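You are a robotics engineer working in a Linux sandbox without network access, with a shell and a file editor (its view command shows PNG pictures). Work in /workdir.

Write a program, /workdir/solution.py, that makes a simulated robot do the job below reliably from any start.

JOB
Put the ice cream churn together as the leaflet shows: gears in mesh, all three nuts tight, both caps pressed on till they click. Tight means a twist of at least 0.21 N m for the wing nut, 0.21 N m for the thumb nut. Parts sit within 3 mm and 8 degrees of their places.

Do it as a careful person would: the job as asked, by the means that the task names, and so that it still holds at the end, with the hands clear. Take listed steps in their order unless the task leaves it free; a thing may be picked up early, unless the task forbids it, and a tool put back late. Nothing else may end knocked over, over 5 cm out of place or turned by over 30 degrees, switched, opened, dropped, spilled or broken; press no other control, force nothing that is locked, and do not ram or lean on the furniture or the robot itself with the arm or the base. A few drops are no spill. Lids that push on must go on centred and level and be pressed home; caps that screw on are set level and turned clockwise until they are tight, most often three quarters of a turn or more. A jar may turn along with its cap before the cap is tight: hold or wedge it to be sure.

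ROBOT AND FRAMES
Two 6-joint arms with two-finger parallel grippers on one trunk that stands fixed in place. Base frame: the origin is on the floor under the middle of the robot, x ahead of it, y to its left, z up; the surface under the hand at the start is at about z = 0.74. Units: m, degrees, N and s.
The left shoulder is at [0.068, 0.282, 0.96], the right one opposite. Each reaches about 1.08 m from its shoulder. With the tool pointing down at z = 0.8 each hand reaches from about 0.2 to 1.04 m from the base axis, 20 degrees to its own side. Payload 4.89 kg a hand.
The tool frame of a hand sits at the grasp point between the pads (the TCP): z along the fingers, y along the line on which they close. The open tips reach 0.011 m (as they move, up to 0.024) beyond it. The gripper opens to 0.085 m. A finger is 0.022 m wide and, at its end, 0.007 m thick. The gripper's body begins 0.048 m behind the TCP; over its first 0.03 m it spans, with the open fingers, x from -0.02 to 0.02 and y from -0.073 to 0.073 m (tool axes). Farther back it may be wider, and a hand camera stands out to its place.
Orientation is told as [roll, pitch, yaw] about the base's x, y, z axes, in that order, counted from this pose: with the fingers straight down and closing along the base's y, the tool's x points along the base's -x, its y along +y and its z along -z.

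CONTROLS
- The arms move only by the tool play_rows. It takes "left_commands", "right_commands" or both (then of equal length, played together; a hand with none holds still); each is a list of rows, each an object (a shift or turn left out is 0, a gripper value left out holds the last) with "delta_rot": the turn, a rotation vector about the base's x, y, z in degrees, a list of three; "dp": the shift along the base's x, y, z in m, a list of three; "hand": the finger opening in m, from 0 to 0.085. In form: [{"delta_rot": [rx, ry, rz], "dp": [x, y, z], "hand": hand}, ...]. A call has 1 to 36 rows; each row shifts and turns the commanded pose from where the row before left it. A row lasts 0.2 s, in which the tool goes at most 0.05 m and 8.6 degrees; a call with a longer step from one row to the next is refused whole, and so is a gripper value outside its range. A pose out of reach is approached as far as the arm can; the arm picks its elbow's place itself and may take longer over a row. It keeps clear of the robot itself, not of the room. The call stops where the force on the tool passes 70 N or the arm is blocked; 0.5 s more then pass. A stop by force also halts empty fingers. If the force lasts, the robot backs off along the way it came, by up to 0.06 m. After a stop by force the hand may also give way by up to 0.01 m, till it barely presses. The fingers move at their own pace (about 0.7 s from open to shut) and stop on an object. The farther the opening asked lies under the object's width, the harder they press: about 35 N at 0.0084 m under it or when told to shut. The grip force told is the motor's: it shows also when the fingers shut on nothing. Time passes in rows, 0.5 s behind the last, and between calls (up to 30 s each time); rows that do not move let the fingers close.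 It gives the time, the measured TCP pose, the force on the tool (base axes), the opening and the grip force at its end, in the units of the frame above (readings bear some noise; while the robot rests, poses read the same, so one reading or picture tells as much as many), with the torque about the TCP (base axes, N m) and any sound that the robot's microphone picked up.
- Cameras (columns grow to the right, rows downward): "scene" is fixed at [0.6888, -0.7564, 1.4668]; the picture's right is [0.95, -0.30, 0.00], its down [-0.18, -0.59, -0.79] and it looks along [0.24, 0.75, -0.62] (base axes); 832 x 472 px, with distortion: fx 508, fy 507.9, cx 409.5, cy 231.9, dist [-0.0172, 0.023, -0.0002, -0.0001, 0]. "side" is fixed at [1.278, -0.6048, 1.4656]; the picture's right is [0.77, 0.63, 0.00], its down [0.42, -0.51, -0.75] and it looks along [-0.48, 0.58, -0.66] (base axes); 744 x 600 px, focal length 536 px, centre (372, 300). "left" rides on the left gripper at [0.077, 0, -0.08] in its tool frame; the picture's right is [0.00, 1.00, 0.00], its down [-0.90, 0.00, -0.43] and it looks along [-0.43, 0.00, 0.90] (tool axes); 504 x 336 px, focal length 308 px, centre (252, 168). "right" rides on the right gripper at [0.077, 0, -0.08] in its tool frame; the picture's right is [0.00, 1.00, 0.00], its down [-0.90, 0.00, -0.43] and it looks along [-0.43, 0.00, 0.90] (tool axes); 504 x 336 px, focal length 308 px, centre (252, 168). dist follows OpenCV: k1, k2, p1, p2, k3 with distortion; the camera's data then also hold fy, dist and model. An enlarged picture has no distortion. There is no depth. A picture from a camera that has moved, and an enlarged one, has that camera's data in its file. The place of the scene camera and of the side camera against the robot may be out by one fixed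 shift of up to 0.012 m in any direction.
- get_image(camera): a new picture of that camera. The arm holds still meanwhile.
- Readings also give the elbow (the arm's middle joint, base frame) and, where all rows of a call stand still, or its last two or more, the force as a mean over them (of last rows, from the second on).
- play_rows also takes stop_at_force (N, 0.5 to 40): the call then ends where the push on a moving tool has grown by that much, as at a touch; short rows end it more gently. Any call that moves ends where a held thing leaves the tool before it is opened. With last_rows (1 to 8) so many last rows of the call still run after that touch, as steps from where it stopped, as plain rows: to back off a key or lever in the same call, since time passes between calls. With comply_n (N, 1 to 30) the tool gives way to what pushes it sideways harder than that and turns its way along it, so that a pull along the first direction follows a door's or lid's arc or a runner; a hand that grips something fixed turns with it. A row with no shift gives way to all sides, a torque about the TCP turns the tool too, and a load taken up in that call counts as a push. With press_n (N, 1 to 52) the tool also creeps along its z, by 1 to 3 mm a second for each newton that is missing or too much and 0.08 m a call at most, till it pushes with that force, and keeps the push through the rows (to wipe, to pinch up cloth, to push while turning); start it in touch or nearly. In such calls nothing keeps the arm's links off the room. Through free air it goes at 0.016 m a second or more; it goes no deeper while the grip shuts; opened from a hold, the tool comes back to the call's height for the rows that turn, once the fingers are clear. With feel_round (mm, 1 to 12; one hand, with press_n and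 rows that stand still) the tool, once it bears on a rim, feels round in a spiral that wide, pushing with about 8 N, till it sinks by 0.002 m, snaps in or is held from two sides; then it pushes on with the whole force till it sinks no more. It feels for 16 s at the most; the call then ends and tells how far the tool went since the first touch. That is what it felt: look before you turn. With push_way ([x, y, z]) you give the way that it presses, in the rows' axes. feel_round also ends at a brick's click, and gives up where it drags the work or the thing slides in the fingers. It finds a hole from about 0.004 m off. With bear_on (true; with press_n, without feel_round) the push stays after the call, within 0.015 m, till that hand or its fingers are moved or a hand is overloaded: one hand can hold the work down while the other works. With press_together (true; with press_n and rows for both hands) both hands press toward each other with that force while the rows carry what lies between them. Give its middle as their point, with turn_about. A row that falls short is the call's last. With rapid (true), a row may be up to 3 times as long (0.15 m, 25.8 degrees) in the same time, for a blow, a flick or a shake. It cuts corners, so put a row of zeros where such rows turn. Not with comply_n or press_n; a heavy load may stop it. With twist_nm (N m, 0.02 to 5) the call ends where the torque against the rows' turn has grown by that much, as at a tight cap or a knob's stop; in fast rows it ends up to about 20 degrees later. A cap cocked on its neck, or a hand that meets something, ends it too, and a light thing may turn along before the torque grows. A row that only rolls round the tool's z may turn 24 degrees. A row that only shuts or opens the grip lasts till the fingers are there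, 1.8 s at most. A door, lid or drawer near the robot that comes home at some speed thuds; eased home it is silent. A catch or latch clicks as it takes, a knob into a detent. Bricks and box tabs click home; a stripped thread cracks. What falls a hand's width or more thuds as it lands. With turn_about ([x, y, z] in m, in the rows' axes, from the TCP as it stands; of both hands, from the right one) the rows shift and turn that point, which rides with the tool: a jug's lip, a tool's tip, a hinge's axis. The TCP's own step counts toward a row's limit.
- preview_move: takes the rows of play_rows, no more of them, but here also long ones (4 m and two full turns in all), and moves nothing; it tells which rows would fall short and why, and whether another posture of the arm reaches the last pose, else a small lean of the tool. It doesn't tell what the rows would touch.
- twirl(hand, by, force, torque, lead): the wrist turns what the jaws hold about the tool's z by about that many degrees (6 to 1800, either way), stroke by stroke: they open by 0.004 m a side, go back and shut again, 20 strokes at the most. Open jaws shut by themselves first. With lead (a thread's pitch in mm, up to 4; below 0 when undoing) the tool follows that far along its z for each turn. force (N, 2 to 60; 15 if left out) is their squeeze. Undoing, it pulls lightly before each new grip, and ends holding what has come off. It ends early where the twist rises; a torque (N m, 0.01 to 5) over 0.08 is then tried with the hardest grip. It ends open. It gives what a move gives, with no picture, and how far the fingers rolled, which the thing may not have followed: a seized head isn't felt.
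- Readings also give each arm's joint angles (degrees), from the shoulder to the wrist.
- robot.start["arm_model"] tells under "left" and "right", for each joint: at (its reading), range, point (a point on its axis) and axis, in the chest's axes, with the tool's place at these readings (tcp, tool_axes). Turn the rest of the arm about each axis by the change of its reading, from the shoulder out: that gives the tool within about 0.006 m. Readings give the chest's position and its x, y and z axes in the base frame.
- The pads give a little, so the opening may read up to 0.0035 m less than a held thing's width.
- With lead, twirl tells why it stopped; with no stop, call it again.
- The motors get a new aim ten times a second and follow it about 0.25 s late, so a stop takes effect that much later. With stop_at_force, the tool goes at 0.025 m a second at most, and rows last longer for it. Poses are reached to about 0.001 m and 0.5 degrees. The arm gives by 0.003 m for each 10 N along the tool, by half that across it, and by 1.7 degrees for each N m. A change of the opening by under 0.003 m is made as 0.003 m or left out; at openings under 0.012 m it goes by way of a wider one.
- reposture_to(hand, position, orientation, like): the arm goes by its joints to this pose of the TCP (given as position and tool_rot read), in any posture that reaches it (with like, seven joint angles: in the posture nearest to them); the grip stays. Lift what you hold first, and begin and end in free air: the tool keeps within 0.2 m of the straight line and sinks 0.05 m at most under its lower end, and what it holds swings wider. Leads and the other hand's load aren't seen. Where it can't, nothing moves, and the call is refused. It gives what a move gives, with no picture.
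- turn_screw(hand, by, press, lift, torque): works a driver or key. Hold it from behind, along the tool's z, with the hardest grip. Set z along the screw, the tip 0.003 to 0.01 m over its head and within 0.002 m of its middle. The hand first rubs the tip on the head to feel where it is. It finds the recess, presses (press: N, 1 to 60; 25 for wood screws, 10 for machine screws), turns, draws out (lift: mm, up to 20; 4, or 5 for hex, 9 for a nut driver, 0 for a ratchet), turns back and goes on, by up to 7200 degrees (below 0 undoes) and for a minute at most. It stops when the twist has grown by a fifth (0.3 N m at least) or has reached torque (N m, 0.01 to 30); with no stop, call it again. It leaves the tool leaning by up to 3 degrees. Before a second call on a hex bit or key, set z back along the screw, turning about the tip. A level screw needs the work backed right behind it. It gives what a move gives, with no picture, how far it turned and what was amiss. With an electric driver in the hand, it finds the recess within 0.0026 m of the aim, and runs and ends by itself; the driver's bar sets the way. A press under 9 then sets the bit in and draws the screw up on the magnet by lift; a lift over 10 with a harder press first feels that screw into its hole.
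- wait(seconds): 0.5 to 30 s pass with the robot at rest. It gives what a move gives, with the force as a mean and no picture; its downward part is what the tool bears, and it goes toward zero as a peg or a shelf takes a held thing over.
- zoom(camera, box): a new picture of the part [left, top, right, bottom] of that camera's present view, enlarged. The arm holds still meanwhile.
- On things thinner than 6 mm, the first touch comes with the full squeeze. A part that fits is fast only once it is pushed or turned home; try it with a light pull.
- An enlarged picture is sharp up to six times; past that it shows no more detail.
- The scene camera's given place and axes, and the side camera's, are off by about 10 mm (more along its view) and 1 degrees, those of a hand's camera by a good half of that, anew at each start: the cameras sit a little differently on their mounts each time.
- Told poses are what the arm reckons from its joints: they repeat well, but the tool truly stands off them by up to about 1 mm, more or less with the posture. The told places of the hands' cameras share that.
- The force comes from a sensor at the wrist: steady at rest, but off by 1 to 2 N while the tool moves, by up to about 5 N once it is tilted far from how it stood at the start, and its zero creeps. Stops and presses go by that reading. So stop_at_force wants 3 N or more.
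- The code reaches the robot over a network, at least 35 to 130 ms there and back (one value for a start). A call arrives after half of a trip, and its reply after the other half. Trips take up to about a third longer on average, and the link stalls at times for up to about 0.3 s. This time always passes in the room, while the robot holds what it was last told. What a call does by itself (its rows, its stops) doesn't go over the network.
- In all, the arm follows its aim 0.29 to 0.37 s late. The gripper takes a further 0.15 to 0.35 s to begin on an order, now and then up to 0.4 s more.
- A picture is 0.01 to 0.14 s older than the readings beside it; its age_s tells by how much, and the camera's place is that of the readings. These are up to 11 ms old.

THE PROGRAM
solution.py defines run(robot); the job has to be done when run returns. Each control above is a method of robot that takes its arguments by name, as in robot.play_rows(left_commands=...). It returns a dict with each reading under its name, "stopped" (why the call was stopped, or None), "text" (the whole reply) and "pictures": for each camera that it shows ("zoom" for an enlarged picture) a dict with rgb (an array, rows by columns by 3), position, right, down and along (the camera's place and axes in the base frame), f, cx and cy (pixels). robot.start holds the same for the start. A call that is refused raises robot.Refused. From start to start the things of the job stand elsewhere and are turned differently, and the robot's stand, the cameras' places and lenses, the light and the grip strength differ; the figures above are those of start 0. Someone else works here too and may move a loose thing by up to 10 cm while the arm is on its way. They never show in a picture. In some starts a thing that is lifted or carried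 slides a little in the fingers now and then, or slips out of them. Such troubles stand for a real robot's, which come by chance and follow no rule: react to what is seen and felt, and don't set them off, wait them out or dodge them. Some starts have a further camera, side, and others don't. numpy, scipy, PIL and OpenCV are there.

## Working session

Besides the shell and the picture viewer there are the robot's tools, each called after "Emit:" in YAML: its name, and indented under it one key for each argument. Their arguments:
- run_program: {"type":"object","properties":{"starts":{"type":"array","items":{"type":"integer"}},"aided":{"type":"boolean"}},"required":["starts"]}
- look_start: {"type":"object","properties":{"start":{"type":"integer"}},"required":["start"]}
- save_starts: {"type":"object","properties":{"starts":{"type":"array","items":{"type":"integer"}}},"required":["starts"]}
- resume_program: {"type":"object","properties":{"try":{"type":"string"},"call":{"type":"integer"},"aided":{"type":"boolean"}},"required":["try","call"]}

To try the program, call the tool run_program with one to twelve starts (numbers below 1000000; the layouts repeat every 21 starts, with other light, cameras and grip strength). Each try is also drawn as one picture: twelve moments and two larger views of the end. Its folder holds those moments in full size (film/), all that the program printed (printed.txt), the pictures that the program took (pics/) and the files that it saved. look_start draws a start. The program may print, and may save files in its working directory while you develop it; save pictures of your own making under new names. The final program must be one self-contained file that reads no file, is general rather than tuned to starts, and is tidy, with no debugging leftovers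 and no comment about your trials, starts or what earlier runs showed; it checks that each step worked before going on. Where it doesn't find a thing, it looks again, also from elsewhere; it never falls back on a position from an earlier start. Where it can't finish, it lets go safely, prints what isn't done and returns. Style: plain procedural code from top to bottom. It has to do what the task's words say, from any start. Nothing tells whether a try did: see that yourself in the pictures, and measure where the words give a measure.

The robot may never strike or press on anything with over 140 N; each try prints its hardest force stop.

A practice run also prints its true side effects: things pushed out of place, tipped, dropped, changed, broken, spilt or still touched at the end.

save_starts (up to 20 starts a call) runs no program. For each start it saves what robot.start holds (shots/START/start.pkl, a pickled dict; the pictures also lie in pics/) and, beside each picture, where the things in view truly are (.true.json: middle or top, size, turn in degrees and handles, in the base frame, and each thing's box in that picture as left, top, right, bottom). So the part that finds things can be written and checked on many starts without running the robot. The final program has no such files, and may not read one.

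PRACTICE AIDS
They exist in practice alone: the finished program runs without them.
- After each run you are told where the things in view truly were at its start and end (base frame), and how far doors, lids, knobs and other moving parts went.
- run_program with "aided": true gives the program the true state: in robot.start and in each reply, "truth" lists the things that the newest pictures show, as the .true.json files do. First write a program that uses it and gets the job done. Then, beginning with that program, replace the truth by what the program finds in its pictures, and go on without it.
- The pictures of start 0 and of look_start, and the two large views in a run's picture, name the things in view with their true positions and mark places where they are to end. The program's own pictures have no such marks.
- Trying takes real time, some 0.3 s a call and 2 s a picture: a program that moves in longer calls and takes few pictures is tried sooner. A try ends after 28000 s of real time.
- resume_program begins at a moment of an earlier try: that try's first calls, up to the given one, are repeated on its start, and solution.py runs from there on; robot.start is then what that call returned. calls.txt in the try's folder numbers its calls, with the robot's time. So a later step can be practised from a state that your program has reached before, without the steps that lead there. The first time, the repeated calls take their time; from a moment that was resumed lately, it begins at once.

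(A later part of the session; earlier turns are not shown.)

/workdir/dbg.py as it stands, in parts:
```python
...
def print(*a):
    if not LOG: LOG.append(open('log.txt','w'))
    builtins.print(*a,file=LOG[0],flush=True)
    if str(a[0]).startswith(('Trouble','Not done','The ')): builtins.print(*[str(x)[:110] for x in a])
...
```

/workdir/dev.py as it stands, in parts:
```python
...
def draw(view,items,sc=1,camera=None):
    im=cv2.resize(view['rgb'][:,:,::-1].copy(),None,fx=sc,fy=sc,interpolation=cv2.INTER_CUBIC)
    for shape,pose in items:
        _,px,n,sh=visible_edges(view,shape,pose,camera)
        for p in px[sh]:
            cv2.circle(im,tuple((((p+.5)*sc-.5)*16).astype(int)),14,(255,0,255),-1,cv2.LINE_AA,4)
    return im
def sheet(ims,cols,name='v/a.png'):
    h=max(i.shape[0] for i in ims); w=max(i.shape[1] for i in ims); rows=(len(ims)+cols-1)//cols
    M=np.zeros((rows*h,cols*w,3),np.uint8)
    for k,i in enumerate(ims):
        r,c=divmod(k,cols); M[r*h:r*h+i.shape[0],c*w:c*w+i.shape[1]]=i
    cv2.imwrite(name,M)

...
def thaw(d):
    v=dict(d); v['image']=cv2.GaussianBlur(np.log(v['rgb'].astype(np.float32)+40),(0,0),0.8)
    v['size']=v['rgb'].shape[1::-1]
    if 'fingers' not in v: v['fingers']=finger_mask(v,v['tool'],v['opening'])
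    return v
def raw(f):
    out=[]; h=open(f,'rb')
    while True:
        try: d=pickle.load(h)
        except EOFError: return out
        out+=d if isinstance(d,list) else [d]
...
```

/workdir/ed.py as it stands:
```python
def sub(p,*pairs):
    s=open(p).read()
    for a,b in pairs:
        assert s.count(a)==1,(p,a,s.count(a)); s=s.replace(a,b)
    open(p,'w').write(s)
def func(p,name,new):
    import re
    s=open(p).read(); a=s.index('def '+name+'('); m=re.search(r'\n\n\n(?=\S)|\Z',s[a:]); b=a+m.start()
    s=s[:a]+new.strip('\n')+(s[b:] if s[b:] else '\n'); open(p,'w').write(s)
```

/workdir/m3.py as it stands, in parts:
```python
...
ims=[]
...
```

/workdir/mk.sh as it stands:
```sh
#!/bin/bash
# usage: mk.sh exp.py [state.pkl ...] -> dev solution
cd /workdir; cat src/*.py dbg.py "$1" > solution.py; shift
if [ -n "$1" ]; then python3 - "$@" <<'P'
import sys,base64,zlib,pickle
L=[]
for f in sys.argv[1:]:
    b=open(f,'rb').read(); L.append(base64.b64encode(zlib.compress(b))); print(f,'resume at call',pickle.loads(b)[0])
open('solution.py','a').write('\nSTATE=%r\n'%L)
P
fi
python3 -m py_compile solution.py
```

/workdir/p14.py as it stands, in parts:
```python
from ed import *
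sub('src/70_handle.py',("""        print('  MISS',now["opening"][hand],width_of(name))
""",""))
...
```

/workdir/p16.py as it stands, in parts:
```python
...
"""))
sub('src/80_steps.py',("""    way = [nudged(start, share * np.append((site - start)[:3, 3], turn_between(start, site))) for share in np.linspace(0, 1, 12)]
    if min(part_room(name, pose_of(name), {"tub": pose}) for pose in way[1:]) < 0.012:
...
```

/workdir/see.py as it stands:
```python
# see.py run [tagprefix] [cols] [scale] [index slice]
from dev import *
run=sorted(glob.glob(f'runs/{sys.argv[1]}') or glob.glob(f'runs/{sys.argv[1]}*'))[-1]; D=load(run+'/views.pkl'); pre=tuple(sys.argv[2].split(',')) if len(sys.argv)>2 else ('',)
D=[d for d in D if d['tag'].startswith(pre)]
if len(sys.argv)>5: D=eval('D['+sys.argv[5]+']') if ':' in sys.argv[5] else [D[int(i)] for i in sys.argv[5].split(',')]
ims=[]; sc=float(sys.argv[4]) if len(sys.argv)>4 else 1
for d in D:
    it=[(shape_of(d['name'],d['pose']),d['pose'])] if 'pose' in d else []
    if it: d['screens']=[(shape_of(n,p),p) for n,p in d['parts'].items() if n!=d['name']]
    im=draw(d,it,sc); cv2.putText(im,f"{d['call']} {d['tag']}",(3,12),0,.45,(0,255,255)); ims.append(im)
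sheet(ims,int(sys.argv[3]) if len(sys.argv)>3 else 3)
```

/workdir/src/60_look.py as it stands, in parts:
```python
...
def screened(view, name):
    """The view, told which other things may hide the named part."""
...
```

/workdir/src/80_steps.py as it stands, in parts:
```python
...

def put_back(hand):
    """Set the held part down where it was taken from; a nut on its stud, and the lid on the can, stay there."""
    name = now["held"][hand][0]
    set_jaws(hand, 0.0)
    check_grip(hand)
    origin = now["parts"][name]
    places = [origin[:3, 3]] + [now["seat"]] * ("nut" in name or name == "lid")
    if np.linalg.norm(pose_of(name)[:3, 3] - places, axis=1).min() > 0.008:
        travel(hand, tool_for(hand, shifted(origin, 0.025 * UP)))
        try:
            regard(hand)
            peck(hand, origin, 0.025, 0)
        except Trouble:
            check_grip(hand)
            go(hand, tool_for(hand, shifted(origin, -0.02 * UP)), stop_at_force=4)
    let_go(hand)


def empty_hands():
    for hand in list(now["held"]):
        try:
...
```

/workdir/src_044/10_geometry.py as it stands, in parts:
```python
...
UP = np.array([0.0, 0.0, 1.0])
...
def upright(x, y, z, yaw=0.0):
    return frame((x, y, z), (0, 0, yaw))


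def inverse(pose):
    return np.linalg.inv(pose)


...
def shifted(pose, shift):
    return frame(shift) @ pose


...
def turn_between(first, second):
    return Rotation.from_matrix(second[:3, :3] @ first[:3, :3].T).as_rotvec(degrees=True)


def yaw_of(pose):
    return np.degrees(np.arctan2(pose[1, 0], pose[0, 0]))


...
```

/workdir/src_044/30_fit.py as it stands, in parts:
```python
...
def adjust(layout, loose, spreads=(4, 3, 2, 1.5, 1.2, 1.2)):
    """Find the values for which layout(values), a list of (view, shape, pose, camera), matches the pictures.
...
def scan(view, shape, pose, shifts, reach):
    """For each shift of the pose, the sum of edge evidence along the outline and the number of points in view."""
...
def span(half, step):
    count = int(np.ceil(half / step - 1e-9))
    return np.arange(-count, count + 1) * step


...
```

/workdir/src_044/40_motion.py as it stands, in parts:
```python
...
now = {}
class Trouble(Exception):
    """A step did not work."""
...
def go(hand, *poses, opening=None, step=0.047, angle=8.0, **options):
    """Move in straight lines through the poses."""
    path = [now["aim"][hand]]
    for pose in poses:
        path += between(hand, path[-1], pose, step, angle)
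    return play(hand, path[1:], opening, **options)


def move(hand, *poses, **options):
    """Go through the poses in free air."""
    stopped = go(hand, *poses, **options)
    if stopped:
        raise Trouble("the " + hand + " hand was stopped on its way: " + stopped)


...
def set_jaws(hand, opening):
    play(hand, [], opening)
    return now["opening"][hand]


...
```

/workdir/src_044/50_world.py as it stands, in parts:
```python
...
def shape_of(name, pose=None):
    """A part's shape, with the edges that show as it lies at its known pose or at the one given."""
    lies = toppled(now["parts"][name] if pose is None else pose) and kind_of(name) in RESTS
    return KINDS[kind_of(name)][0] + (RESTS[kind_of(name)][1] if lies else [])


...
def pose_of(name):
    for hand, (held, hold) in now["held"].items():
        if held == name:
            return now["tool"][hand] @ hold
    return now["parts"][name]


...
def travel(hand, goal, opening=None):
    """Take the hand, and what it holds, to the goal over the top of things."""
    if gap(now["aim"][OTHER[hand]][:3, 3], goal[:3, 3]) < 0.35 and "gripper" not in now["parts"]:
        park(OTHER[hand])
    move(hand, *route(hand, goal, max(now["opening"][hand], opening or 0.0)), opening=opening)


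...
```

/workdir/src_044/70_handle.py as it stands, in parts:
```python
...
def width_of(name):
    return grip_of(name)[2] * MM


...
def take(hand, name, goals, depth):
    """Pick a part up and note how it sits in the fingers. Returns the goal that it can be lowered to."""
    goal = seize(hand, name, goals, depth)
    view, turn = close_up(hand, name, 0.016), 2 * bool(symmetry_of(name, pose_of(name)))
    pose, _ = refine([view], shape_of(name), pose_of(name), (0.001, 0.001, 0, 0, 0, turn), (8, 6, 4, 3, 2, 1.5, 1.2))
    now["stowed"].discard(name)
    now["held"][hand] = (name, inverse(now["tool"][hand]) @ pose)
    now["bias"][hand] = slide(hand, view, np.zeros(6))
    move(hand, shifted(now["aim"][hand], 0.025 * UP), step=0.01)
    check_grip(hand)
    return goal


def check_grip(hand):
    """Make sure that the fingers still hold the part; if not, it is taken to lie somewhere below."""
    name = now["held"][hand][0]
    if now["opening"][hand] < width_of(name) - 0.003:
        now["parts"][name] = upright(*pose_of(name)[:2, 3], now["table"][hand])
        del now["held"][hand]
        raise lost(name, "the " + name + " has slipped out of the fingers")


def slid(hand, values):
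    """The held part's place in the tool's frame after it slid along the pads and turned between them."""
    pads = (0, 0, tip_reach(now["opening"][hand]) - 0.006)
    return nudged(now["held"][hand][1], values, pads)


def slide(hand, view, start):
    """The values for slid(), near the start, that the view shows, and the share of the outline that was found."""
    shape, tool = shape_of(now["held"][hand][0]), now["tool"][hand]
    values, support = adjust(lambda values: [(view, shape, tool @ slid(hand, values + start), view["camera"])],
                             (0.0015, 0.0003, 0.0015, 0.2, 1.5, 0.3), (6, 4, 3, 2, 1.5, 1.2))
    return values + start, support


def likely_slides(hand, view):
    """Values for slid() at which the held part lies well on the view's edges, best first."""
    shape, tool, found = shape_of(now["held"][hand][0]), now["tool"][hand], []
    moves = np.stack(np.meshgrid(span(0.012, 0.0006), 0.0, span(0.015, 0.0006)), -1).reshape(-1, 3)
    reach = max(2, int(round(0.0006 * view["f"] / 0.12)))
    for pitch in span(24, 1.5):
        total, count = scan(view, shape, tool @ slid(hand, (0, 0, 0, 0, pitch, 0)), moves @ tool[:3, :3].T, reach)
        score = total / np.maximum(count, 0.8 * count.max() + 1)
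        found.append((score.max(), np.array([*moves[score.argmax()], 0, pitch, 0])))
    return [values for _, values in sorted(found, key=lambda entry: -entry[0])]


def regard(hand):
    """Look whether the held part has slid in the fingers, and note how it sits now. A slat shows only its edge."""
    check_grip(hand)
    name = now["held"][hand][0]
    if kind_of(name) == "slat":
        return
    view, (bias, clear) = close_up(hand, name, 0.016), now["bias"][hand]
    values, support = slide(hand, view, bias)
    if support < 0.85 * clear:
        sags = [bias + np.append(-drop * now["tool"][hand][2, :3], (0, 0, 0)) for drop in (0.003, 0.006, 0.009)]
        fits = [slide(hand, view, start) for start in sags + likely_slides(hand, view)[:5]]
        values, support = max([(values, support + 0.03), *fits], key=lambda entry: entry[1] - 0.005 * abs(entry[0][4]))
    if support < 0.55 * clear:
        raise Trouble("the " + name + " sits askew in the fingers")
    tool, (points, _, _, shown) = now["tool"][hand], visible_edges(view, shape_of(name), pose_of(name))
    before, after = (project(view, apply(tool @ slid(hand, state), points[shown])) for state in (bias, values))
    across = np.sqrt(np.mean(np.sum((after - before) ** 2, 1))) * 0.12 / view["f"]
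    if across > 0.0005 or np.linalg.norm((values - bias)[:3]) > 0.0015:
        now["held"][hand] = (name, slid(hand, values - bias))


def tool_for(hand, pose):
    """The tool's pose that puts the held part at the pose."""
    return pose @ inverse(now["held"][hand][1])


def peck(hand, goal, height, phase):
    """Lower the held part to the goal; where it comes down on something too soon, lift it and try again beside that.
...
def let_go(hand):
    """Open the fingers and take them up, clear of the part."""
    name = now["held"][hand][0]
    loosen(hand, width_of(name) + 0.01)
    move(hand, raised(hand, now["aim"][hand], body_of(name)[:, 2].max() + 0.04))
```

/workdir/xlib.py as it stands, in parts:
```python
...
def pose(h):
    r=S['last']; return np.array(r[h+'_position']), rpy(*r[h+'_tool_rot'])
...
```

```bash
cd /workdir && python3 see.py 044_start30 "slide dasher" 2 1.4 0,1,5,18 && ls runs/044_start30/film runs/044_start30/pics | head -30
```

```text
runs/044_start30/film:
00_0s.png
01_38s.png
02_81s.png
03_120s.png
04_206s.png
05_290s.png
06_363s.png
07_500s.png
08_715s.png
09_897s.png
10_1063s.png
11_1210s.png

runs/044_start30/pics:
000_left.json
000_left.png
000_right.json
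000_right.png
000_scene.json
000_scene.png
000_side.json
000_side.png
002_left.json
002_left.png
004_left.json
004_left.png
007_left.json
007_left.png
009_left.json
```

View /workdir/v/a.png

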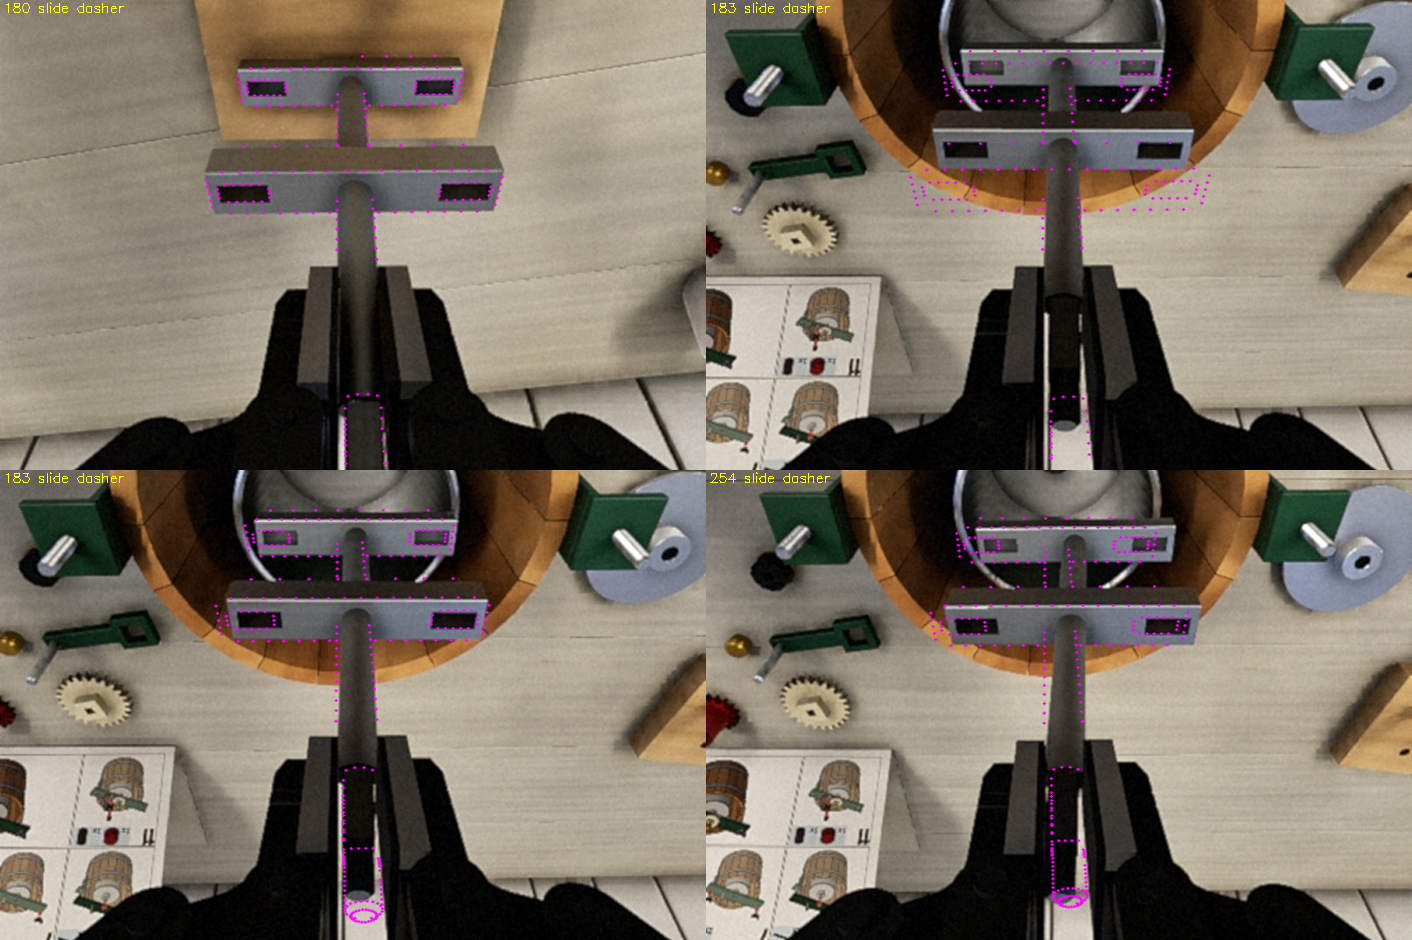

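```bash
cd /workdir && for r in runs/036* runs/037* runs/038* runs/043* runs/044*; do echo "$(basename $r): $(grep -E "took" $r/log.txt | awk '{n=$NF; a[NR]=n; w[NR]=$3" "$4; if(n>m)m=n} END{for(i=1;i<=NR;i++) if(a[i]<0.8*m) printf "[low %s %s/%s] ", w[i],a[i],m}') $(grep -E "SLID|slipped|askew|thud" $r/log.txt | sed -E 's/ +/ /g; s/ yaw.*lean/ l/; s/Trouble: the//; s/has slipped out of the fingers/OUT/; s/NEWS play_rows//' | tr '\n' ';' | cut -c1-420)"; done
```

```text
036_start1:  
036_start12:  
036_start14:  
036_start17:  
036_start18:  
036_start19:  
036_start2:  
036_start3:  
036_start5:   SLID lid [-1.2 -0.1 -3.7] l [-0. 0.2]; frame OUT;
037_start1:   SLID can [-0.1 -0.4 -0.4] l [-0.1 -0.1];
037_start12:   SLID can [-0.2 0.3 -0.5] l [0. 0.1];
037_start14:   SLID thumb nut [ 1.1 0.5 -1.3] l [ 0.2 -0.9];
037_start17: [low wing nut 9.6/31.2]   SLID lid [-0.9 0.6 -5.2] l [0.1 0.2];
037_start18:  
037_start19:   SLID grip [-0.1 -0.1 1.2] l [-0. 0.3];
037_start3:  
038_start1:   SLID lid [-1.2 -0. 1.1] l [-0. 0.3]; SLID grip cap [-0.9 0.3 1.2] l [-0. -0.3];
038_start10:   SLID dasher [-0.2 1.9 -0.5] l [0. 0.1]; SLID small gear [-1.1 2. -1.5] l [3.5 2. ]; SLID shaft cap [-0.7 0.1 -1.7] l [-0. -0.8]; SLID thumb nut [-0.3 -0.1 -2. ] l [-0.5 2. ];
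038_start14:   SLID can [-0.5 -0.3 -0.5] l [-0.1 0.1]; SLID dasher [ 0.1 -0.1 -2.2] l [-0. -0.1]; SLID lid [-0.3 -0.1 -2.7] l [-0. -0.]; SLID large gear [ 1.1 0. -2.5] l [-0. 3.4]; SLID thumb nut [ 1.3 0.4 -1.6] l [ 0.2 -0.9];
038_start18:  
038_start2:  
038_start4:   SLID lid [-0.8 -0. -0.1] l [-0. -0.1]; SLID frame [ 1.5 -0. -2.3] l [-0. -0.9]; wing nut 1 OUT; large gear OUT; SLID small gear [-0.3 0.3 0.7] l [0.5 0.2]; SLID crank [-0. 0.2 -0.3] l [-0.1 2.8]; SLID thumb nut [ 0.1 -0.2 0.5] l [0.1 0.4];
038_start5:   frame OUT; can OUT; slat 2 OUT;
038_start6:   frame OUT;
038_start8:   SLID lid [-1.8 0.1 1. ] l [0.1 0.7]; #401  ['heard: thud', 'stops so far: 1, the hardest at 70 N']; SLID lid [-0.8 -0.4 14.9] l [-6.5 11.4];
043_start20:  
043_start21:  
043_start22:   SLID lid [-0.9 0.1 0.6] l [-0. 0.1];
043_start23:   SLID can [-0.4 0.3 -0.6] l [0.2 0.2];
043_start24: [low grip right 21.2/41.2]   SLID grip cap [-0.7 -0.1 1.3] l [-0. -0.4];
043_start25:   frame OUT;
043_start26:   SLID dasher [ -0.4 0.5 -10.3] l [4.8 0.2]; SLID wing nut 1 [3.4 0.2 3.7] l [ 0. -2.3];
043_start27: [low lid left 0.0/41.3]   frame OUT; lid OUT; lid OUT;
043_start28:  
044_start29:   SLID can [ 0.1 -0.1 -1.5] l [-0. 0.3]; SLID wing nut 2 [-0.2 0.4 0. ] l [-0. -0.2]; SLID grip cap [-0.6 -0.1 1.4] l [-0. -1.1];
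044_start30: [low dasher left 14.1/44.7]   SLID dasher [ -0.3 2.3 -17.9] l [3. 0.1]; SLID dasher [ 0. 1.2 -5.4] l [-1.4 -0.1];
044_start31:  
044_start32:  
044_start33:  
044_start34:   SLID wing nut 2 [1.4 0.1 1.9] l [ 0. -2.7];
044_start35:  
044_start36:   SLID wing nut 2 [ 0.2 -0.1 0.5] l [-0. -0.1]; SLID grip [-0.5 -0. 1.3] l [-0. -1.2];
044_start41:   SLID lid [-0.9 0.1 0.5] l [-0. 0.];
```

```bash
cd /workdir && cat > p17.py <<'E'
from ed import *
func('src/70_handle.py','likely_slides','''
def likely_slides(hand, view, drop):
    """Values for slid(), around that drop in the fingers, at which the held part lies well on the view's edges, best first."""
    shape, tool, found = shape_of(now["held"][hand][0]), now["tool"][hand], []
    moves = np.stack(np.meshgrid(span(0.012, 0.0006), 0.0, span(0.015, 0.0006)), -1).reshape(-1, 3)
    moves -= drop * tool[2, :3] * (1, 0, 1)
    reach = max(2, int(round(0.0006 * view["f"] / 0.12)))
    for pitch in span(24, 1.5):
        total, count = scan(view, shape, tool @ slid(hand, (0, 0, 0, 0, pitch, 0)), moves @ tool[:3, :3].T, reach)
        score = total / np.maximum(count, 0.8 * count.max() + 1)
        found.append((score.max(), np.array([*moves[score.argmax()], 0, pitch, 0])))
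    return [values for _, values in sorted(found, key=lambda entry: -entry[0])[:5]]
''')
E
python3 p17.py; cat > t28.py <<'E'
from dev import *
run=sys.argv[1]; R=[d for d in raw(f'runs/{run}/views.pkl') if d['tag']=='slide dasher']
seen=set(); ims=[]; hold0=None
def slide2(hand,view,start,side):
    shape, tool = shape_of(now["held"][hand][0]), now["tool"][hand]
    values, support = adjust(lambda values: [(view, shape, tool @ slid(hand, values + start), view["camera"])],(0.0015, 0.0003, 0.0015, side, 1.5, 0.3), (6, 4, 3, 2, 1.5, 1.2))
    return values+start,support
for d in R:
    if d['call'] in seen: continue
    seen.add(d['call']); v=thaw(d); h=d['hand']
    hold0=hold0 or d['held'][h]
    now.update(tool=d['tools'],opening=d['openings'],held={h:hold0},parts=dict(d['parts']))
    v=screened(v,'dasher'); best=(0,None)
    for drop in (0,0.02):
        S=likely_slides(h,v,drop)
        for side in (0.2,1.0):
            F=sorted([slide2(h,v,s,side) for s in S],key=lambda e:-e[1])
            print(d['call'],drop,side,[(round(s,2),(x[:3]*1e3).round(1).tolist(),x[3:].round(1).tolist()) for x,s in F[:2]])
            if F[0][1]>best[0]: best=(F[0][1],F[0][0])
    ims.append(draw(v,[(shape_of('dasher'),now['tool'][h]@slid(h,best[1]))],1.4))
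sheet(ims,2)
E
python3 t28.py 044_start30
```

```text
180 0 0.2 [(0.92, [-0.7, -0.0, 0.8], [-0.1, 0.3, 0.0]), (0.91, [0.0, -0.0, 0.0], [-0.1, -0.0, 0.0])]
180 0 1.0 [(0.92, [-0.7, -0.0, 0.8], [-0.1, 0.3, -0.0]), (0.9, [0.0, -0.0, 0.0], [-0.1, -0.0, -0.0])]
180 0.02 0.2 [(0.78, [-4.4, 0.0, 2.3], [-0.1, 5.1, 0.0]), (0.77, [-1.9, -0.0, 2.4], [-0.1, 1.0, 0.0])]
180 0.02 1.0 [(0.78, [-4.4, -0.0, 2.3], [-0.1, 5.1, 0.0]), (0.77, [-1.9, -0.0, 2.3], [-0.1, 0.9, 0.0])]
183 0 0.2 [(0.57, [8.7, 0.0, 16.4], [-0.1, -3.0, 0.2]), (0.54, [10.3, -0.1, 16.1], [-0.1, -4.0, 0.1])]
183 0 1.0 [(0.61, [8.8, 0.3, 16.2], [-0.8, -3.0, 0.1]), (0.57, [8.5, 0.3, 16.0], [-0.8, -2.8, 0.1])]
183 0.02 0.2 [(0.67, [4.4, -0.1, 25.0], [-0.3, -1.3, 0.3]), (0.67, [5.7, -0.1, 23.4], [-0.3, -2.0, 0.3])]
183 0.02 1.0 [(0.93, [4.7, 0.4, 24.6], [-1.4, -1.5, 0.0]), (0.91, [5.6, 0.4, 23.6], [-1.5, -2.0, 0.1])]
254 0 0.2 [(0.5, [11.5, -0.3, 7.2], [-0.0, -3.0, 0.0]), (0.49, [10.6, -0.1, 9.2], [-0.1, -2.8, -0.0])]
254 0 1.0 [(0.52, [9.6, -0.1, 9.6], [-0.4, -2.2, -0.0]), (0.45, [8.9, -0.0, 10.3], [-0.5, 0.8, 0.0])]
254 0.02 0.2 [(0.55, [2.3, -0.3, 28.7], [-0.2, -0.0, 0.2]), (0.53, [5.8, 0.0, 22.8], [-0.0, -1.5, 0.1])]
254 0.02 1.0 [(0.58, [2.1, -0.1, 29.1], [-1.0, 0.0, 0.0]), (0.58, [1.2, -0.1, 30.5], [-1.1, 0.7, 0.0])]
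322 0 0.2 [(0.42, [12.5, 0.5, 13.9], [0.1, -6.2, -0.1]), (0.37, [10.3, 0.5, 15.2], [0.1, -3.4, -0.2])]
322 0 1.0 [(0.43, [12.6, 0.5, 13.6], [0.2, -6.4, -0.1]), (0.38, [9.3, 0.3, 12.7], [-0.4, -1.5, -0.1])]
322 0.02 0.2 [(0.45, [-0.3, -0.3, 32.6], [-0.1, 2.2, 0.0]), (0.43, [0.9, 0.6, 30.5], [0.2, 1.3, -0.3])]
322 0.02 1.0 [(0.43, [2.6, 0.4, 28.4], [0.5, 0.3, -0.2]), (0.42, [0.0, 0.4, 32.2], [-1.7, 2.2, 0.0])]
```

View /workdir/v/a.png

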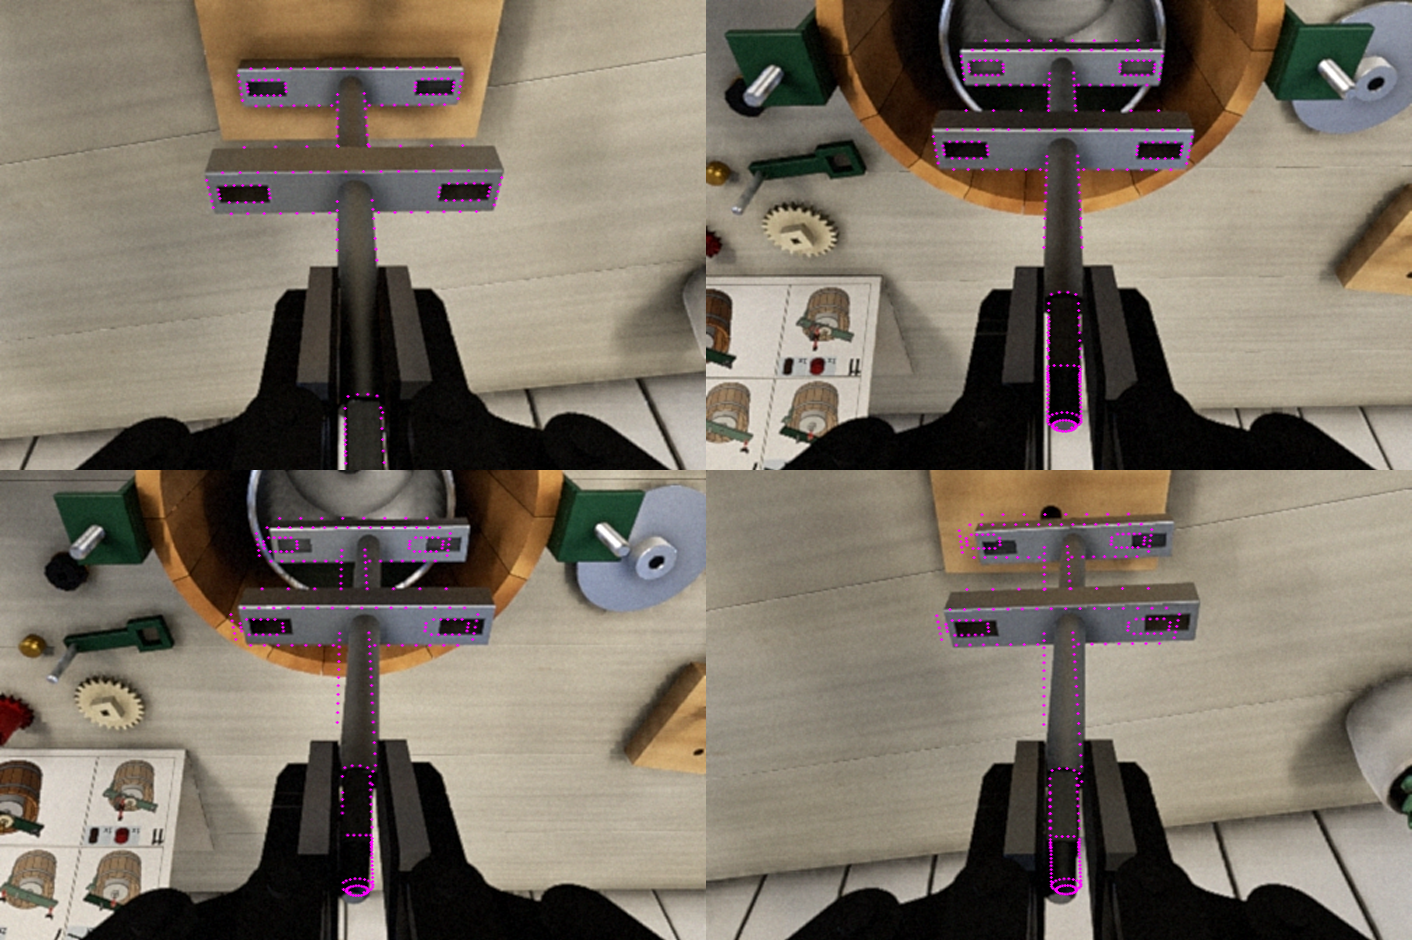

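```bash
cd /workdir && cat > p18.py <<'E'
from ed import *
sub('src/70_handle.py',("""        sags = [bias + np.append(-drop * now["tool"][hand][2, :3], (0, 0, 0)) for drop in (0.003, 0.006, 0.009)]
        fits = [slide(hand, view, start) for start in sags + likely_slides(hand, view)[:5]]
""","""        starts = [bias + np.append(-drop * now["tool"][hand][2, :3], (0, 0, 0)) for drop in (0.003, 0.006, 0.009)]
        starts += likely_slides(hand, view, 0.0)
        if name == "dasher":
            starts += [start + (0, -start[2] * np.radians(lean), 0, lean, 0, 0)
                       for start in likely_slides(hand, view, 0.02) for lean in span(6, 0.6)]
        fits = [slide(hand, view, start) for start in starts]
"""),("""    move(hand, shifted(now["aim"][hand], 0.025 * UP), step=0.01)
    check_grip(hand)
    return goal
""","""    move(hand, shifted(now["aim"][hand], 0.025 * UP), step=0.01)
    check_grip(hand)
    if name == "dasher":
        regard(hand)
        if pose_of(name)[2, 3] < pose[2, 3] + 0.01:
            raise Trouble("the dasher hangs too low in the fingers")
    return goal
"""))
func('src/80_steps.py','put_back','''
def put_back(hand):
    """Set the held part down where it was taken from; a nut on its stud, and the lid on the can, stay there."""
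    name = now["held"][hand][0]
    set_jaws(hand, 0.0)
    check_grip(hand)
    origin = now["parts"][name]
    if ("nut" in name or name == "lid") and np.linalg.norm(pose_of(name)[:3, 3] - now["seat"]) < 0.008:
        origin = upright(*pose_of(name)[:3, 3], yaw_of(pose_of(name)))
    if np.linalg.norm((pose_of(name) - origin)[:3, 3]) > 0.008:
        travel(hand, tool_for(hand, shifted(origin, 0.025 * UP)))
        try:
            regard(hand)
            peck(hand, origin, 0.025, 0)
        except Trouble:
            check_grip(hand)
            go(hand, tool_for(hand, shifted(origin, -0.02 * UP)), stop_at_force=4)
    let_go(hand)
    now["parts"][name] = origin
''')
E
python3 p18.py; cat > t29.py <<'E'
# replay regard() on stored views
from dev import *
name=sys.argv[2] if len(sys.argv)>2 else 'dasher'
for run in sorted(glob.glob('runs/'+sys.argv[1])):
    R=[d for d in raw(f'{run}/views.pkl') if d['tag']=='slide '+name]; seen=set(); first=None
    for d in R:
        if d['call'] in seen: continue
        seen.add(d['call']); v=thaw(d); h=d['hand']
        now.update(tool=d['tools'],opening=d['openings'],parts=dict(d['parts']))
        if first is None:
            first=d; now['held']={h:d['held'][h]}; now['bias']={h:slide(h,screened(v,name),np.zeros(6))}; continue
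        now['held']={h:first['held'][h]}; close_up=lambda *a: screened(v,name); t=time.time()
        try: regard(h)
        except Trouble as e: print(e)
        D=inverse(first['held'][h][1])@now['held'][h][1]
        print(run,d['call'],(D[:3,3]*1e3).round(1),turn_between(np.eye(4),D).round(1),'sup',round(slide(h,v,now['bias'][h][0])[1],2),'clear',round(now['bias'][h][1],2),f'{time.time()-t:.0f}s')
E
python3 t29.py '04[34]_*'
```

```text
Traceback (most recent call last):
  File "/workdir/t29.py", line 13, in <module>
    try: regard(h)
         ~~~~~~^^^
  File "<string>", line 228, in regard
  File "<string>", line 25, in close_up
  File "<string>", line 150, in picture
  File "<string>", line 145, in camera_at
KeyError: 'correction'
```

```bash
cd /workdir && sed -i 's/^from dev import \*/from dev import *\nimport dev/; s/; close_up=lambda/; dev.close_up=lambda/' t29.py && python3 t29.py '04[34]_*'
```

```text
runs/043_start20 407 [0. 0. 0.] [-0.  0.  0.] sup 0.94 clear 0.97 0s
runs/043_start21 220 [-0.  0.  0.] [ 0.  0. -0.] sup 0.92 clear 0.94 0s
runs/043_start22 169 [ 0. -0.  0.] [ 0. -0.  0.] sup 0.94 clear 0.92 0s
runs/043_start23 178 [0. 0. 0.] [ 0. -0.  0.] sup 0.96 clear 0.96 0s
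runs/043_start24 175 [0. 0. 0.] [-0. -0. -0.] sup 0.94 clear 0.96 0s
runs/043_start25 177 [0. 0. 0.] [0. 0. 0.] sup 0.98 clear 0.89 0s
runs/043_start26 194 [ -0.1   3.9 -21.9] [ 1.7  0.1 -0. ] sup 0.73 clear 0.91 4s
runs/043_start27 279 [ 0. -0.  0.] [ 0. -0.  0.] sup 0.87 clear 0.83 0s
runs/043_start28 174 [ 0. -0.  0.] [-0. -0. -0.] sup 0.9 clear 0.94 0s
runs/044_start29 254 [0. 0. 0.] [-0. -0.  0.] sup 0.98 clear 0.98 0s
runs/044_start30 183 [ -3.8   5.3 -24.9] [1.5 1.4 0.5] sup 0.93 clear 0.91 4s
runs/044_start30 254 [ -9.5   4.2 -24.1] [1.3 3.8 1.5] sup 0.89 clear 0.91 4s
runs/044_start30 322 [ -8.9   3.7 -24.1] [1.2 3.6 1.4] sup 0.7 clear 0.91 4s
runs/044_start31 187 [ 0. -0.  0.] [-0.  0.  0.] sup 0.89 clear 0.89 0s
runs/044_start32 187 [-0.  0.  0.] [ 0. -0. -0.] sup 0.97 clear 0.94 0s
runs/044_start33 192 [ 0.  0. -0.] [ 0. -0. -0.] sup 0.93 clear 0.96 0s
runs/044_start34 184 [-0.  0.  0.] [0. 0. 0.] sup 0.93 clear 0.89 0s
runs/044_start35 190 [0. 0. 0.] [ 0. -0.  0.] sup 0.76 clear 0.83 0s
runs/044_start36 184 [-0.  0.  0.] [-0.  0. -0.] sup 0.93 clear 0.97 0s
runs/044_start41 202 [-0. -0.  0.] [ 0. -0.  0.] sup 0.92 clear 0.95 0s
```

```bash
cd /workdir && awk '/CHECK can/{f=1} /CHECK dasher/{f=0} f' runs/043_start26/log.txt | cut -c1-150; awk '/CHECK can/{f=1} /CHECK dasher/{f=0} f' runs/044_start30/log.txt | grep -c . ; ls runs/044_start30/*.pkl; grep -n "" runs/044_start30/calls.txt | sed -n 176,184p
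```

```text
CHECK can call 172 t 325.1 real 796
  #178 settle3 can 0.94 [720.5  12.5 751.3] yaw -29.4 lean [0. 0.] moved [0.6 0.2 0.1] 0.0
  #182 settle2 dasher 0.93 [945.  372.2 754.1] yaw -109.9 lean [0. 0.] moved [ 1.3  0.3 -0.3] -0.2
  #184 settle1 dasher 0.86 [944.8 372.1 754.1] yaw -109.9 lean [0. 0.] moved [-0.2 -0.1  0. ] 0.0
  #191 slide dasher 0.91 [-0.5   0.19  0.33] [0.19 0.29 0.05] op 0.0101
  #192 took dasher left tilt 0 roll 25 op 0.0101 N 27.6
  #194 slide dasher 0.41 [0.56 0.17 1.43] [ 0.14 -0.32  0.02] op 0.0101
  #194 slide dasher 0.45 [-0.28  0.14  3.31] [0.15 0.92 0.06] op 0.0101
  #194 slide dasher 0.47 [-0.45  0.17  6.79] [0.1  1.5  0.07] op 0.0101
  #194 slide dasher 0.47 [-0.84  0.18  8.99] [0.08 1.33 0.15] op 0.0101
  #194 slide dasher 0.55 [ 6.13  0.21 14.15] [-0.02 -3.59  0.05] op 0.0101
  #194 slide dasher 0.54 [ 5.53  0.32 16.5 ] [-0.11 -1.34  0.07] op 0.0101
  #194 slide dasher 0.58 [ 8.93  0.19 11.04] [-0.01 -4.52  0.1 ] op 0.0101
  #194 slide dasher 0.59 [10.57  0.23 13.04] [ 0.05 -6.    0.06] op 0.0101
  #194 slide dasher 0.53 [11.88  0.26 12.86] [ 0.02 -6.89 -0.05] op 0.0101
  SLID dasher [ -0.4   0.5 -10.3] yaw -0.0 lean [4.8 0.2]
  #198 play_ {'stop_at_force': 4} l 366.3 [0.7324, 0.0133, 0.9602] [-0.7, 4.9, 0.5] F [-0.4, -0.8, 0.2] T [-0.04, -0.13, -0.01] op 0.0101 27.2 the for
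  #202 play_ {'stop_at_force': 4} l 370.2 [0.7321, 0.0127, 0.9602] [-0.2, 4.6, 0.6] F [-0.7, -0.2, -1.1] T [-0.02, -0.07, 0.01] op 0.0101 26.5 the for
  #204 play_ {'stop_at_force': 4} l 372.4 [0.7319, 0.0122, 0.9599] [-0.2, 4.5, 0.6] F [-0.5, -0.4, -0.1] T [-0.02, -0.09, -0.01] op 0.0101 26.9 the fo
  #207 play_ {'stop_at_force': 4} l 375.4 [0.7332, 0.0135, 0.9605] [-0.3, 4.5, 0.6] F [-0.3, -0.8, -0.4] T [-0.09, -0.08, -0.01] op 0.0101 26.9 the fo
  #210 play_ {'stop_at_force': 4} l 380.3 [0.7322, 0.0123, 0.914] [-0.5, 4.5, 0.6] F [-0.5, -0.4, 0.4] T [-0.04, -0.09, 0.01] op 0.0101 26.0 the force
  #214 play_ {'stop_at_force': 4} l 384.1 [0.7317, 0.0125, 0.914] [-0.2, 5.0, 0.6] F [-0.4, -0.4, -0.1] T [-0.07, -0.06, -0.01] op 0.0101 26.8 the for
  #216 play_ {'stop_at_force': 4} l 386.3 [0.7318, 0.0124, 0.9136] [-0.2, 4.9, 0.6] F [-0.5, -0.6, 0.1] T [-0.03, -0.13, 0.01] op 0.0101 27.0 the forc
  #220 play_ {'stop_at_force': 4} l 390.3 [0.733, 0.0132, 0.914] [-0.4, 5.0, 0.8] F [-1.1, -1.8, 0.2] T [-0.05, -0.07, 0.03] op 0.0101 26.7 the force
  #223 play_ {'stop_at_force': 4} l 393.3 [0.7309, 0.0123, 0.9135] [-0.3, 4.9, 0.3] F [-0.6, -0.3, 0.1] T [-0.02, -0.15, 0.0] op 0.0101 26.5 the force
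  #225 play_ {'stop_at_force': 4} l 395.5 [0.7331, 0.0117, 0.9132] [-0.2, 4.8, 0.3] F [-0.4, -0.7, -0.1] T [-0.01, -0.11, 0.0] op 0.0101 26.7 the forc
  #228 play_ {'stop_at_force': 4} l 398.5 [0.7315, 0.0138, 0.9137] [-0.4, 4.9, 0.3] F [-0.7, -2.0, 0.4] T [-0.1, -0.09, 0.01] op 0.0101 26.8 the force
  #232 play_ {'stop_at_force': 4} l 402.6 [0.7318, 0.0118, 0.9132] [-0.1, 4.7, 0.4] F [0.0, -0.3, 0.3] T [-0.04, -0.06, 0.0] op 0.0101 26.5 the force
  #234 play_ {'stop_at_force': 4} l 404.8 [0.7328, 0.0129, 0.9135] [-0.2, 4.8, 0.4] F [-0.5, -1.5, -0.7] T [-0.08, -0.03, 0.02] op 0.0101 26.6 the for
  #237 play_ {'stop_at_force': 4} l 407.8 [0.7303, 0.013, 0.9131] [-0.1, 4.7, 0.4] F [-0.2, -0.6, 0.2] T [-0.01, -0.08, -0.01] op 0.0101 26.8 the forc
  #241 play_ {'stop_at_force': 4} l 411.7 [0.7324, 0.0108, 0.913] [-0.3, 5.0, 0.4] F [-0.5, -0.2, -0.2] T [-0.01, -0.14, -0.01] op 0.0101 27.1 the for
  #245 play_ {'stop_at_force': 4} l 415.6 [0.7322, 0.0142, 0.9134] [-0.4, 4.8, 0.4] F [-0.6, -1.4, -0.4] T [-0.14, -0.07, 0.0] op 0.0101 26.7 the forc
  #249 play_ {'stop_at_force': 4} l 419.4 [0.7301, 0.0121, 0.9126] [-0.6, 4.5, 0.9] F [0.1, -0.5, 0.4] T [0.01, -0.05, 0.0] op 0.0101 26.8 the force
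  #252 play_ {'stop_at_force': 4} l 422.6 [0.7333, 0.0119, 0.9126] [-0.6, 4.6, 0.4] F [-0.9, -0.9, 0.5] T [0.0, -0.15, 0.02] op 0.0101 27.2 the force
  #256 play_ {'stop_at_force': 4} l 427.4 [0.7297, 0.0142, 0.9127] [-0.1, 5.1, 0.4] F [-0.1, -1.9, -0.7] T [-0.13, 0.0, 0.0] op 0.0101 26.5 the force
  #260 play_ {'stop_at_force': 4} l 431.4 [0.7317, 0.0106, 0.9125] [-0.5, 4.9, 0.4] F [-0.1, -0.4, -0.4] T [0.0, -0.09, 0.01] op 0.0101 26.8 the force
  #262 play_ {'stop_at_force': 4} l 433.6 [0.7329, 0.013, 0.9125] [-0.2, 4.8, 0.4] F [-0.7, -1.4, -0.2] T [-0.09, -0.05, 0.02] op 0.0101 26.6 the forc
  #266 play_ {'stop_at_force': 4} l 437.5 [0.7292, 0.0128, 0.9122] [-0.4, 4.8, 0.4] F [-0.1, 0.0, -0.3] T [-0.02, -0.07, -0.01] op 0.0101 27.2 the for
  #270 play_ {'stop_at_force': 4} l 441.4 [0.7337, 0.0115, 0.9121] [-0.3, 5.0, 0.2] F [-0.3, -0.2, -0.3] T [-0.01, -0.14, -0.01] op 0.0101 26.4 the fo
  #274 play_ {'stop_at_force': 4} l 445.3 [0.7313, 0.015, 0.9127] [-0.3, 4.8, 0.8] F [-1.0, -2.4, 0.2] T [-0.07, -0.06, 0.0] op 0.0101 26.9 the force
  pecked dasher [-1.9 -1.2 11.2] yaw 0.3 lean [ 0. -0.] calls 80
  #282 settle3 dasher 0.92 [720.1  12.4 756.2] yaw -93.6 lean [-0.   0.2] moved [-0.4 -0.1  0.9] -4.4
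  fitted dasher [-0.8 -0.8 17.8] yaw -4.1 lean [0. 0.]
200
runs/044_start30/state_can.pkl
runs/044_start30/state_found.pkl
runs/044_start30/views.pkl
176:176 334.8 s play_rows
177:177 335.8 s play_rows
178:178 336.7 s play_rows
179:179 338.4 s play_rows
180:180 338.4 s zoom
181:181 339.8 s play_rows
182:182 344.6 s play_rows
183:183 344.7 s zoom
184:184 346.9 s play_rows
```

```bash
cd /workdir && echo "STOP_AFTER='slat 1'" > e.py && ./mk.sh e.py runs/044_start30/state_can.pkl
```

```text
runs/044_start30/state_can.pkl resume at call 161
```

Emit:
resume_program:
  try: "044_start30"
  call: 161

```text
start 30: the program ran to its end; ended at 511 s after 113 calls; force stops 0; side effects: none; picture: runs/045_start30/film.png
truly, at the start (base frame, m): churn tub middle [0.907, 0.016, 0.826], turned -83.0 degrees; cream can middle [0.946, 0.22, 0.799], turned -97.0 degrees; dasher middle [1.003, 0.36, 0.84], turned -100.0 degrees; scraper slat middle [0.948, 0.395, 0.793], turned -100.0 degrees; scraper slat middle [0.939, 0.346, 0.793], turned -100.0 degrees; can lid middle [0.796, 0.237, 0.752], turned -113.0 degrees; gear frame middle [0.721, -0.041, 0.761], turned -87.0 degrees; large gear middle [0.951, -0.219, 0.749], turned -77.0 degrees; small gear middle [0.963, -0.321, 0.768], turned -115.0 degrees; crank arm middle [0.876, -0.19, 0.768], turned -81.0 degrees; crank grip middle [0.763, -0.35, 0.758], turned -83.0 degrees; wing nut middle [0.68, 0.208, 0.75], turned -82.0 degrees; wing nut middle [0.724, 0.397, 0.75], turned -60.0 degrees; shaft cap middle [0.883, -0.265, 0.747], turned -57.0 degrees; thumb nut middle [0.811, -0.209, 0.748], turned -83.0 degrees; grip cap middle [0.804, -0.296, 0.747], turned -93.0 degrees
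truly, at the end (base frame, m): churn tub middle [0.719, 0.009, 0.826], turned -90.0 degrees; cream can middle [0.72, 0.01, 0.811], turned -127.0 degrees; dasher middle [0.72, 0.01, 0.842], turned -91.0 degrees; scraper slat middle [0.948, 0.395, 0.793], turned -100.0 degrees; scraper slat middle [0.719, -0.022, 0.815], turned 90.0 degrees; can lid middle [0.796, 0.237, 0.752], turned -113.0 degrees; gear frame middle [0.662, -0.325, 0.761], turned 90.0 degrees; large gear middle [0.951, -0.219, 0.749], turned -77.0 degrees; small gear middle [0.963, -0.321, 0.768], turned -115.0 degrees; crank arm middle [0.876, -0.19, 0.768], turned -81.0 degrees; crank grip middle [0.763, -0.35, 0.758], turned -83.0 degrees; wing nut middle [0.68, 0.208, 0.75], turned -82.0 degrees; wing nut middle [0.724, 0.397, 0.75], turned -60.0 degrees; shaft cap middle [0.883, -0.265, 0.747], turned -57.0 degrees; thumb nut middle [0.811, -0.209, 0.748], turned -83.0 degrees; grip cap middle [0.804, -0.296, 0.747], turned -93.0 degrees
Trouble: the dasher hangs too low in the fingers
```

```bash
cd /workdir; grep -v "^  spot" runs/045_start30/log.txt | awk '/slide dasher/{n++; if(n>3 && $4<0.85) next} {print}' | cut -c1-165 | head -60
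```

```text
  #167 settle3 can 0.95 [720.2   9.9 753. ] yaw -29.9 lean [0. 0.] moved [0.2 0.2 0. ] 0.0
  #171 settle2 dasher 0.90 [1002.9  359.7  755.7] yaw -100.0 lean [0. 0.] moved [ 0.3  0.2 -0.1] 0.2
  #173 settle1 dasher 0.93 [1003.1  360.   755.7] yaw -100.0 lean [0. 0.] moved [0.2 0.3 0. ] 0.0
  #180 slide dasher 0.96 [-0.04 -0.04  0.23] [-0.1   0.01  0.  ] op 0.01
  #182 slide dasher 0.33 [1.48 0.06 0.82] [-0.05 -0.59 -0.01] op 0.01
  #182 slide dasher 0.38 [0.51 0.03 3.86] [-0.01 -0.44 -0.01] op 0.01
  #182 slide dasher 0.90 [ 3.86 -0.02 25.69] [-0.27  1.08 -0.13] op 0.01
  #182 slide dasher 0.92 [ 3.9  -0.06 25.63] [-0.05  1.06  0.07] op 0.01
  #182 slide dasher 0.89 [ 3.8  -0.08 25.77] [0.18 1.13 0.26] op 0.01
  #182 slide dasher 0.91 [ 4.98 -0.04 24.43] [-0.29  0.42 -0.12] op 0.01
  #182 slide dasher 0.93 [ 4.92 -0.07 24.5 ] [-0.05  0.47  0.06] op 0.01
  #182 slide dasher 0.87 [ 5.08 -0.1  24.33] [0.19 0.38 0.26] op 0.01
  #182 slide dasher 0.86 [ 2.63  0.06 27.08] [-0.31  1.76 -0.18] op 0.01
  #182 slide dasher 0.90 [ 3.04 -0.03 26.66] [-0.05  1.63  0.07] op 0.01
  #182 slide dasher 0.86 [ 5.5  -0.07 23.84] [-0.04  0.11  0.06] op 0.01
  #182 slide dasher 0.87 [ 2.29 -0.01 27.5 ] [-0.04  2.03  0.04] op 0.01
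  SLID dasher [  0.1   1.2 -24.7] yaw -0.1 lean [-0.5 -0. ]
Trouble: the dasher hangs too low in the fingers
  #217 settle3 can 0.94 [720.2   9.8 753. ] yaw -29.8 lean [0. 0.] moved [ 0.3  0.1 -0.2] 0.0
  #221 settle2 dasher 0.89 [1003.5  359.8  755.5] yaw -100.2 lean [0. 0.] moved [ 0.4 -0.2 -0.2] -0.1
  #223 settle1 dasher 0.94 [1003.4  359.8  755.5] yaw -100.2 lean [0. 0.] moved [-0.1 -0.   0. ] 0.0
  #229 slide dasher 0.95 [-0.07 -0.04  0.15] [-0.1   0.03  0.02] op 0.01
  #231 slide dasher 0.90 [-0.14 -0.07  0.17] [-0.15 -0.05 -0.  ] op 0.01
  #231 took dasher left tilt 16 roll 15 op 0.01 N 45.0
  #233 slide dasher 0.93 [ 0.06 -0.04  0.06] [-0.17 -0.4  -0.01] op 0.01
  #235 play_ {'stop_at_force': 4} l 439.9 [0.7158, 0.01, 0.8952] [0.2, -16.1, 0.4] F [0.6, 0.4, 1.2] T [-0.2, 0.0, -0.03] op 0.01 44.4 the force
  pecked dasher [-0.1  0.   0.3] yaw 0.2 lean [0.1 0. ] calls 2
  #243 settle3 dasher 0.88 [720.1  10.4 757.9] yaw -89.5 lean [-0.  -0.1] moved [-0.1  0.6  0.9] 0.1
  fitted dasher [-1.2  0.6 17. ] yaw 0.3 lean [0. 0.]
CHECK dasher call 243 t 452.6 real 324
  #249 settle3 dasher 0.88 [720.1  10.3 757.5] yaw -89.5 lean [0. 0.] moved [ 0.  -0.  -0.4] -0.0
  #253 settle2 slat 1 0.58 [939.7 345.9 748.7] yaw -98.0 lean [0. 0.] moved [-1.4  0.2 -0.2] 2.0
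  #255 settle1 slat 1 0.74 [940.3 345.1 748.7] yaw -98.0 lean [0. 0.] moved [ 0.5 -0.8  0. ] 0.0
  #260 slide slat 1 0.83 [ 0.06  0.01 -0.16] [-0.01 -0.33 -0.  ] op 0.006
  #261 took slat 1 left tilt 0 roll -78 op 0.006 N 43.9
  #266 play_ {'stop_at_force': 4} l 497.9 [0.72, -0.0173, 0.8678] [0.0, 0.1, -89.7] F [0.0, 1.0, 1.4] T [-0.14, 0.01, 0.01] op 0.006 43.1 the force
  pecked slat 1 [-0.4  0.7  0.1] yaw -0.1 lean [ 0.3 -0.2] calls 4
  #274 settle3 slat 1 0.84 [719.3 -22.8 770.1] yaw 90.4 lean [-0.2  0.3] moved [-1.1 -1.1  0.2] 0.0
  fitted slat 1 [31.9 -0.3 29.3] yaw -179.7 lean [0. 0.]
CHECK slat 1 call 274 t 510.8 real 372
peak MB 275 cpu s 32
```

```bash
cd /workdir && cat > p19.py <<'E'
from ed import *
sub('src/70_handle.py',("""    if now["opening"][hand] < width_of(name) - 0.003:
        now["parts"][name]""","""    if now["opening"][hand] < width_of(name) - 0.003:
        set_jaws(hand, width_of(name) + 0.01)
        now["parts"][name]"""))
E
python3 p19.py; : > e.py; ./mk.sh e.py; cp -r src src_046
```

```text
(no output)
```

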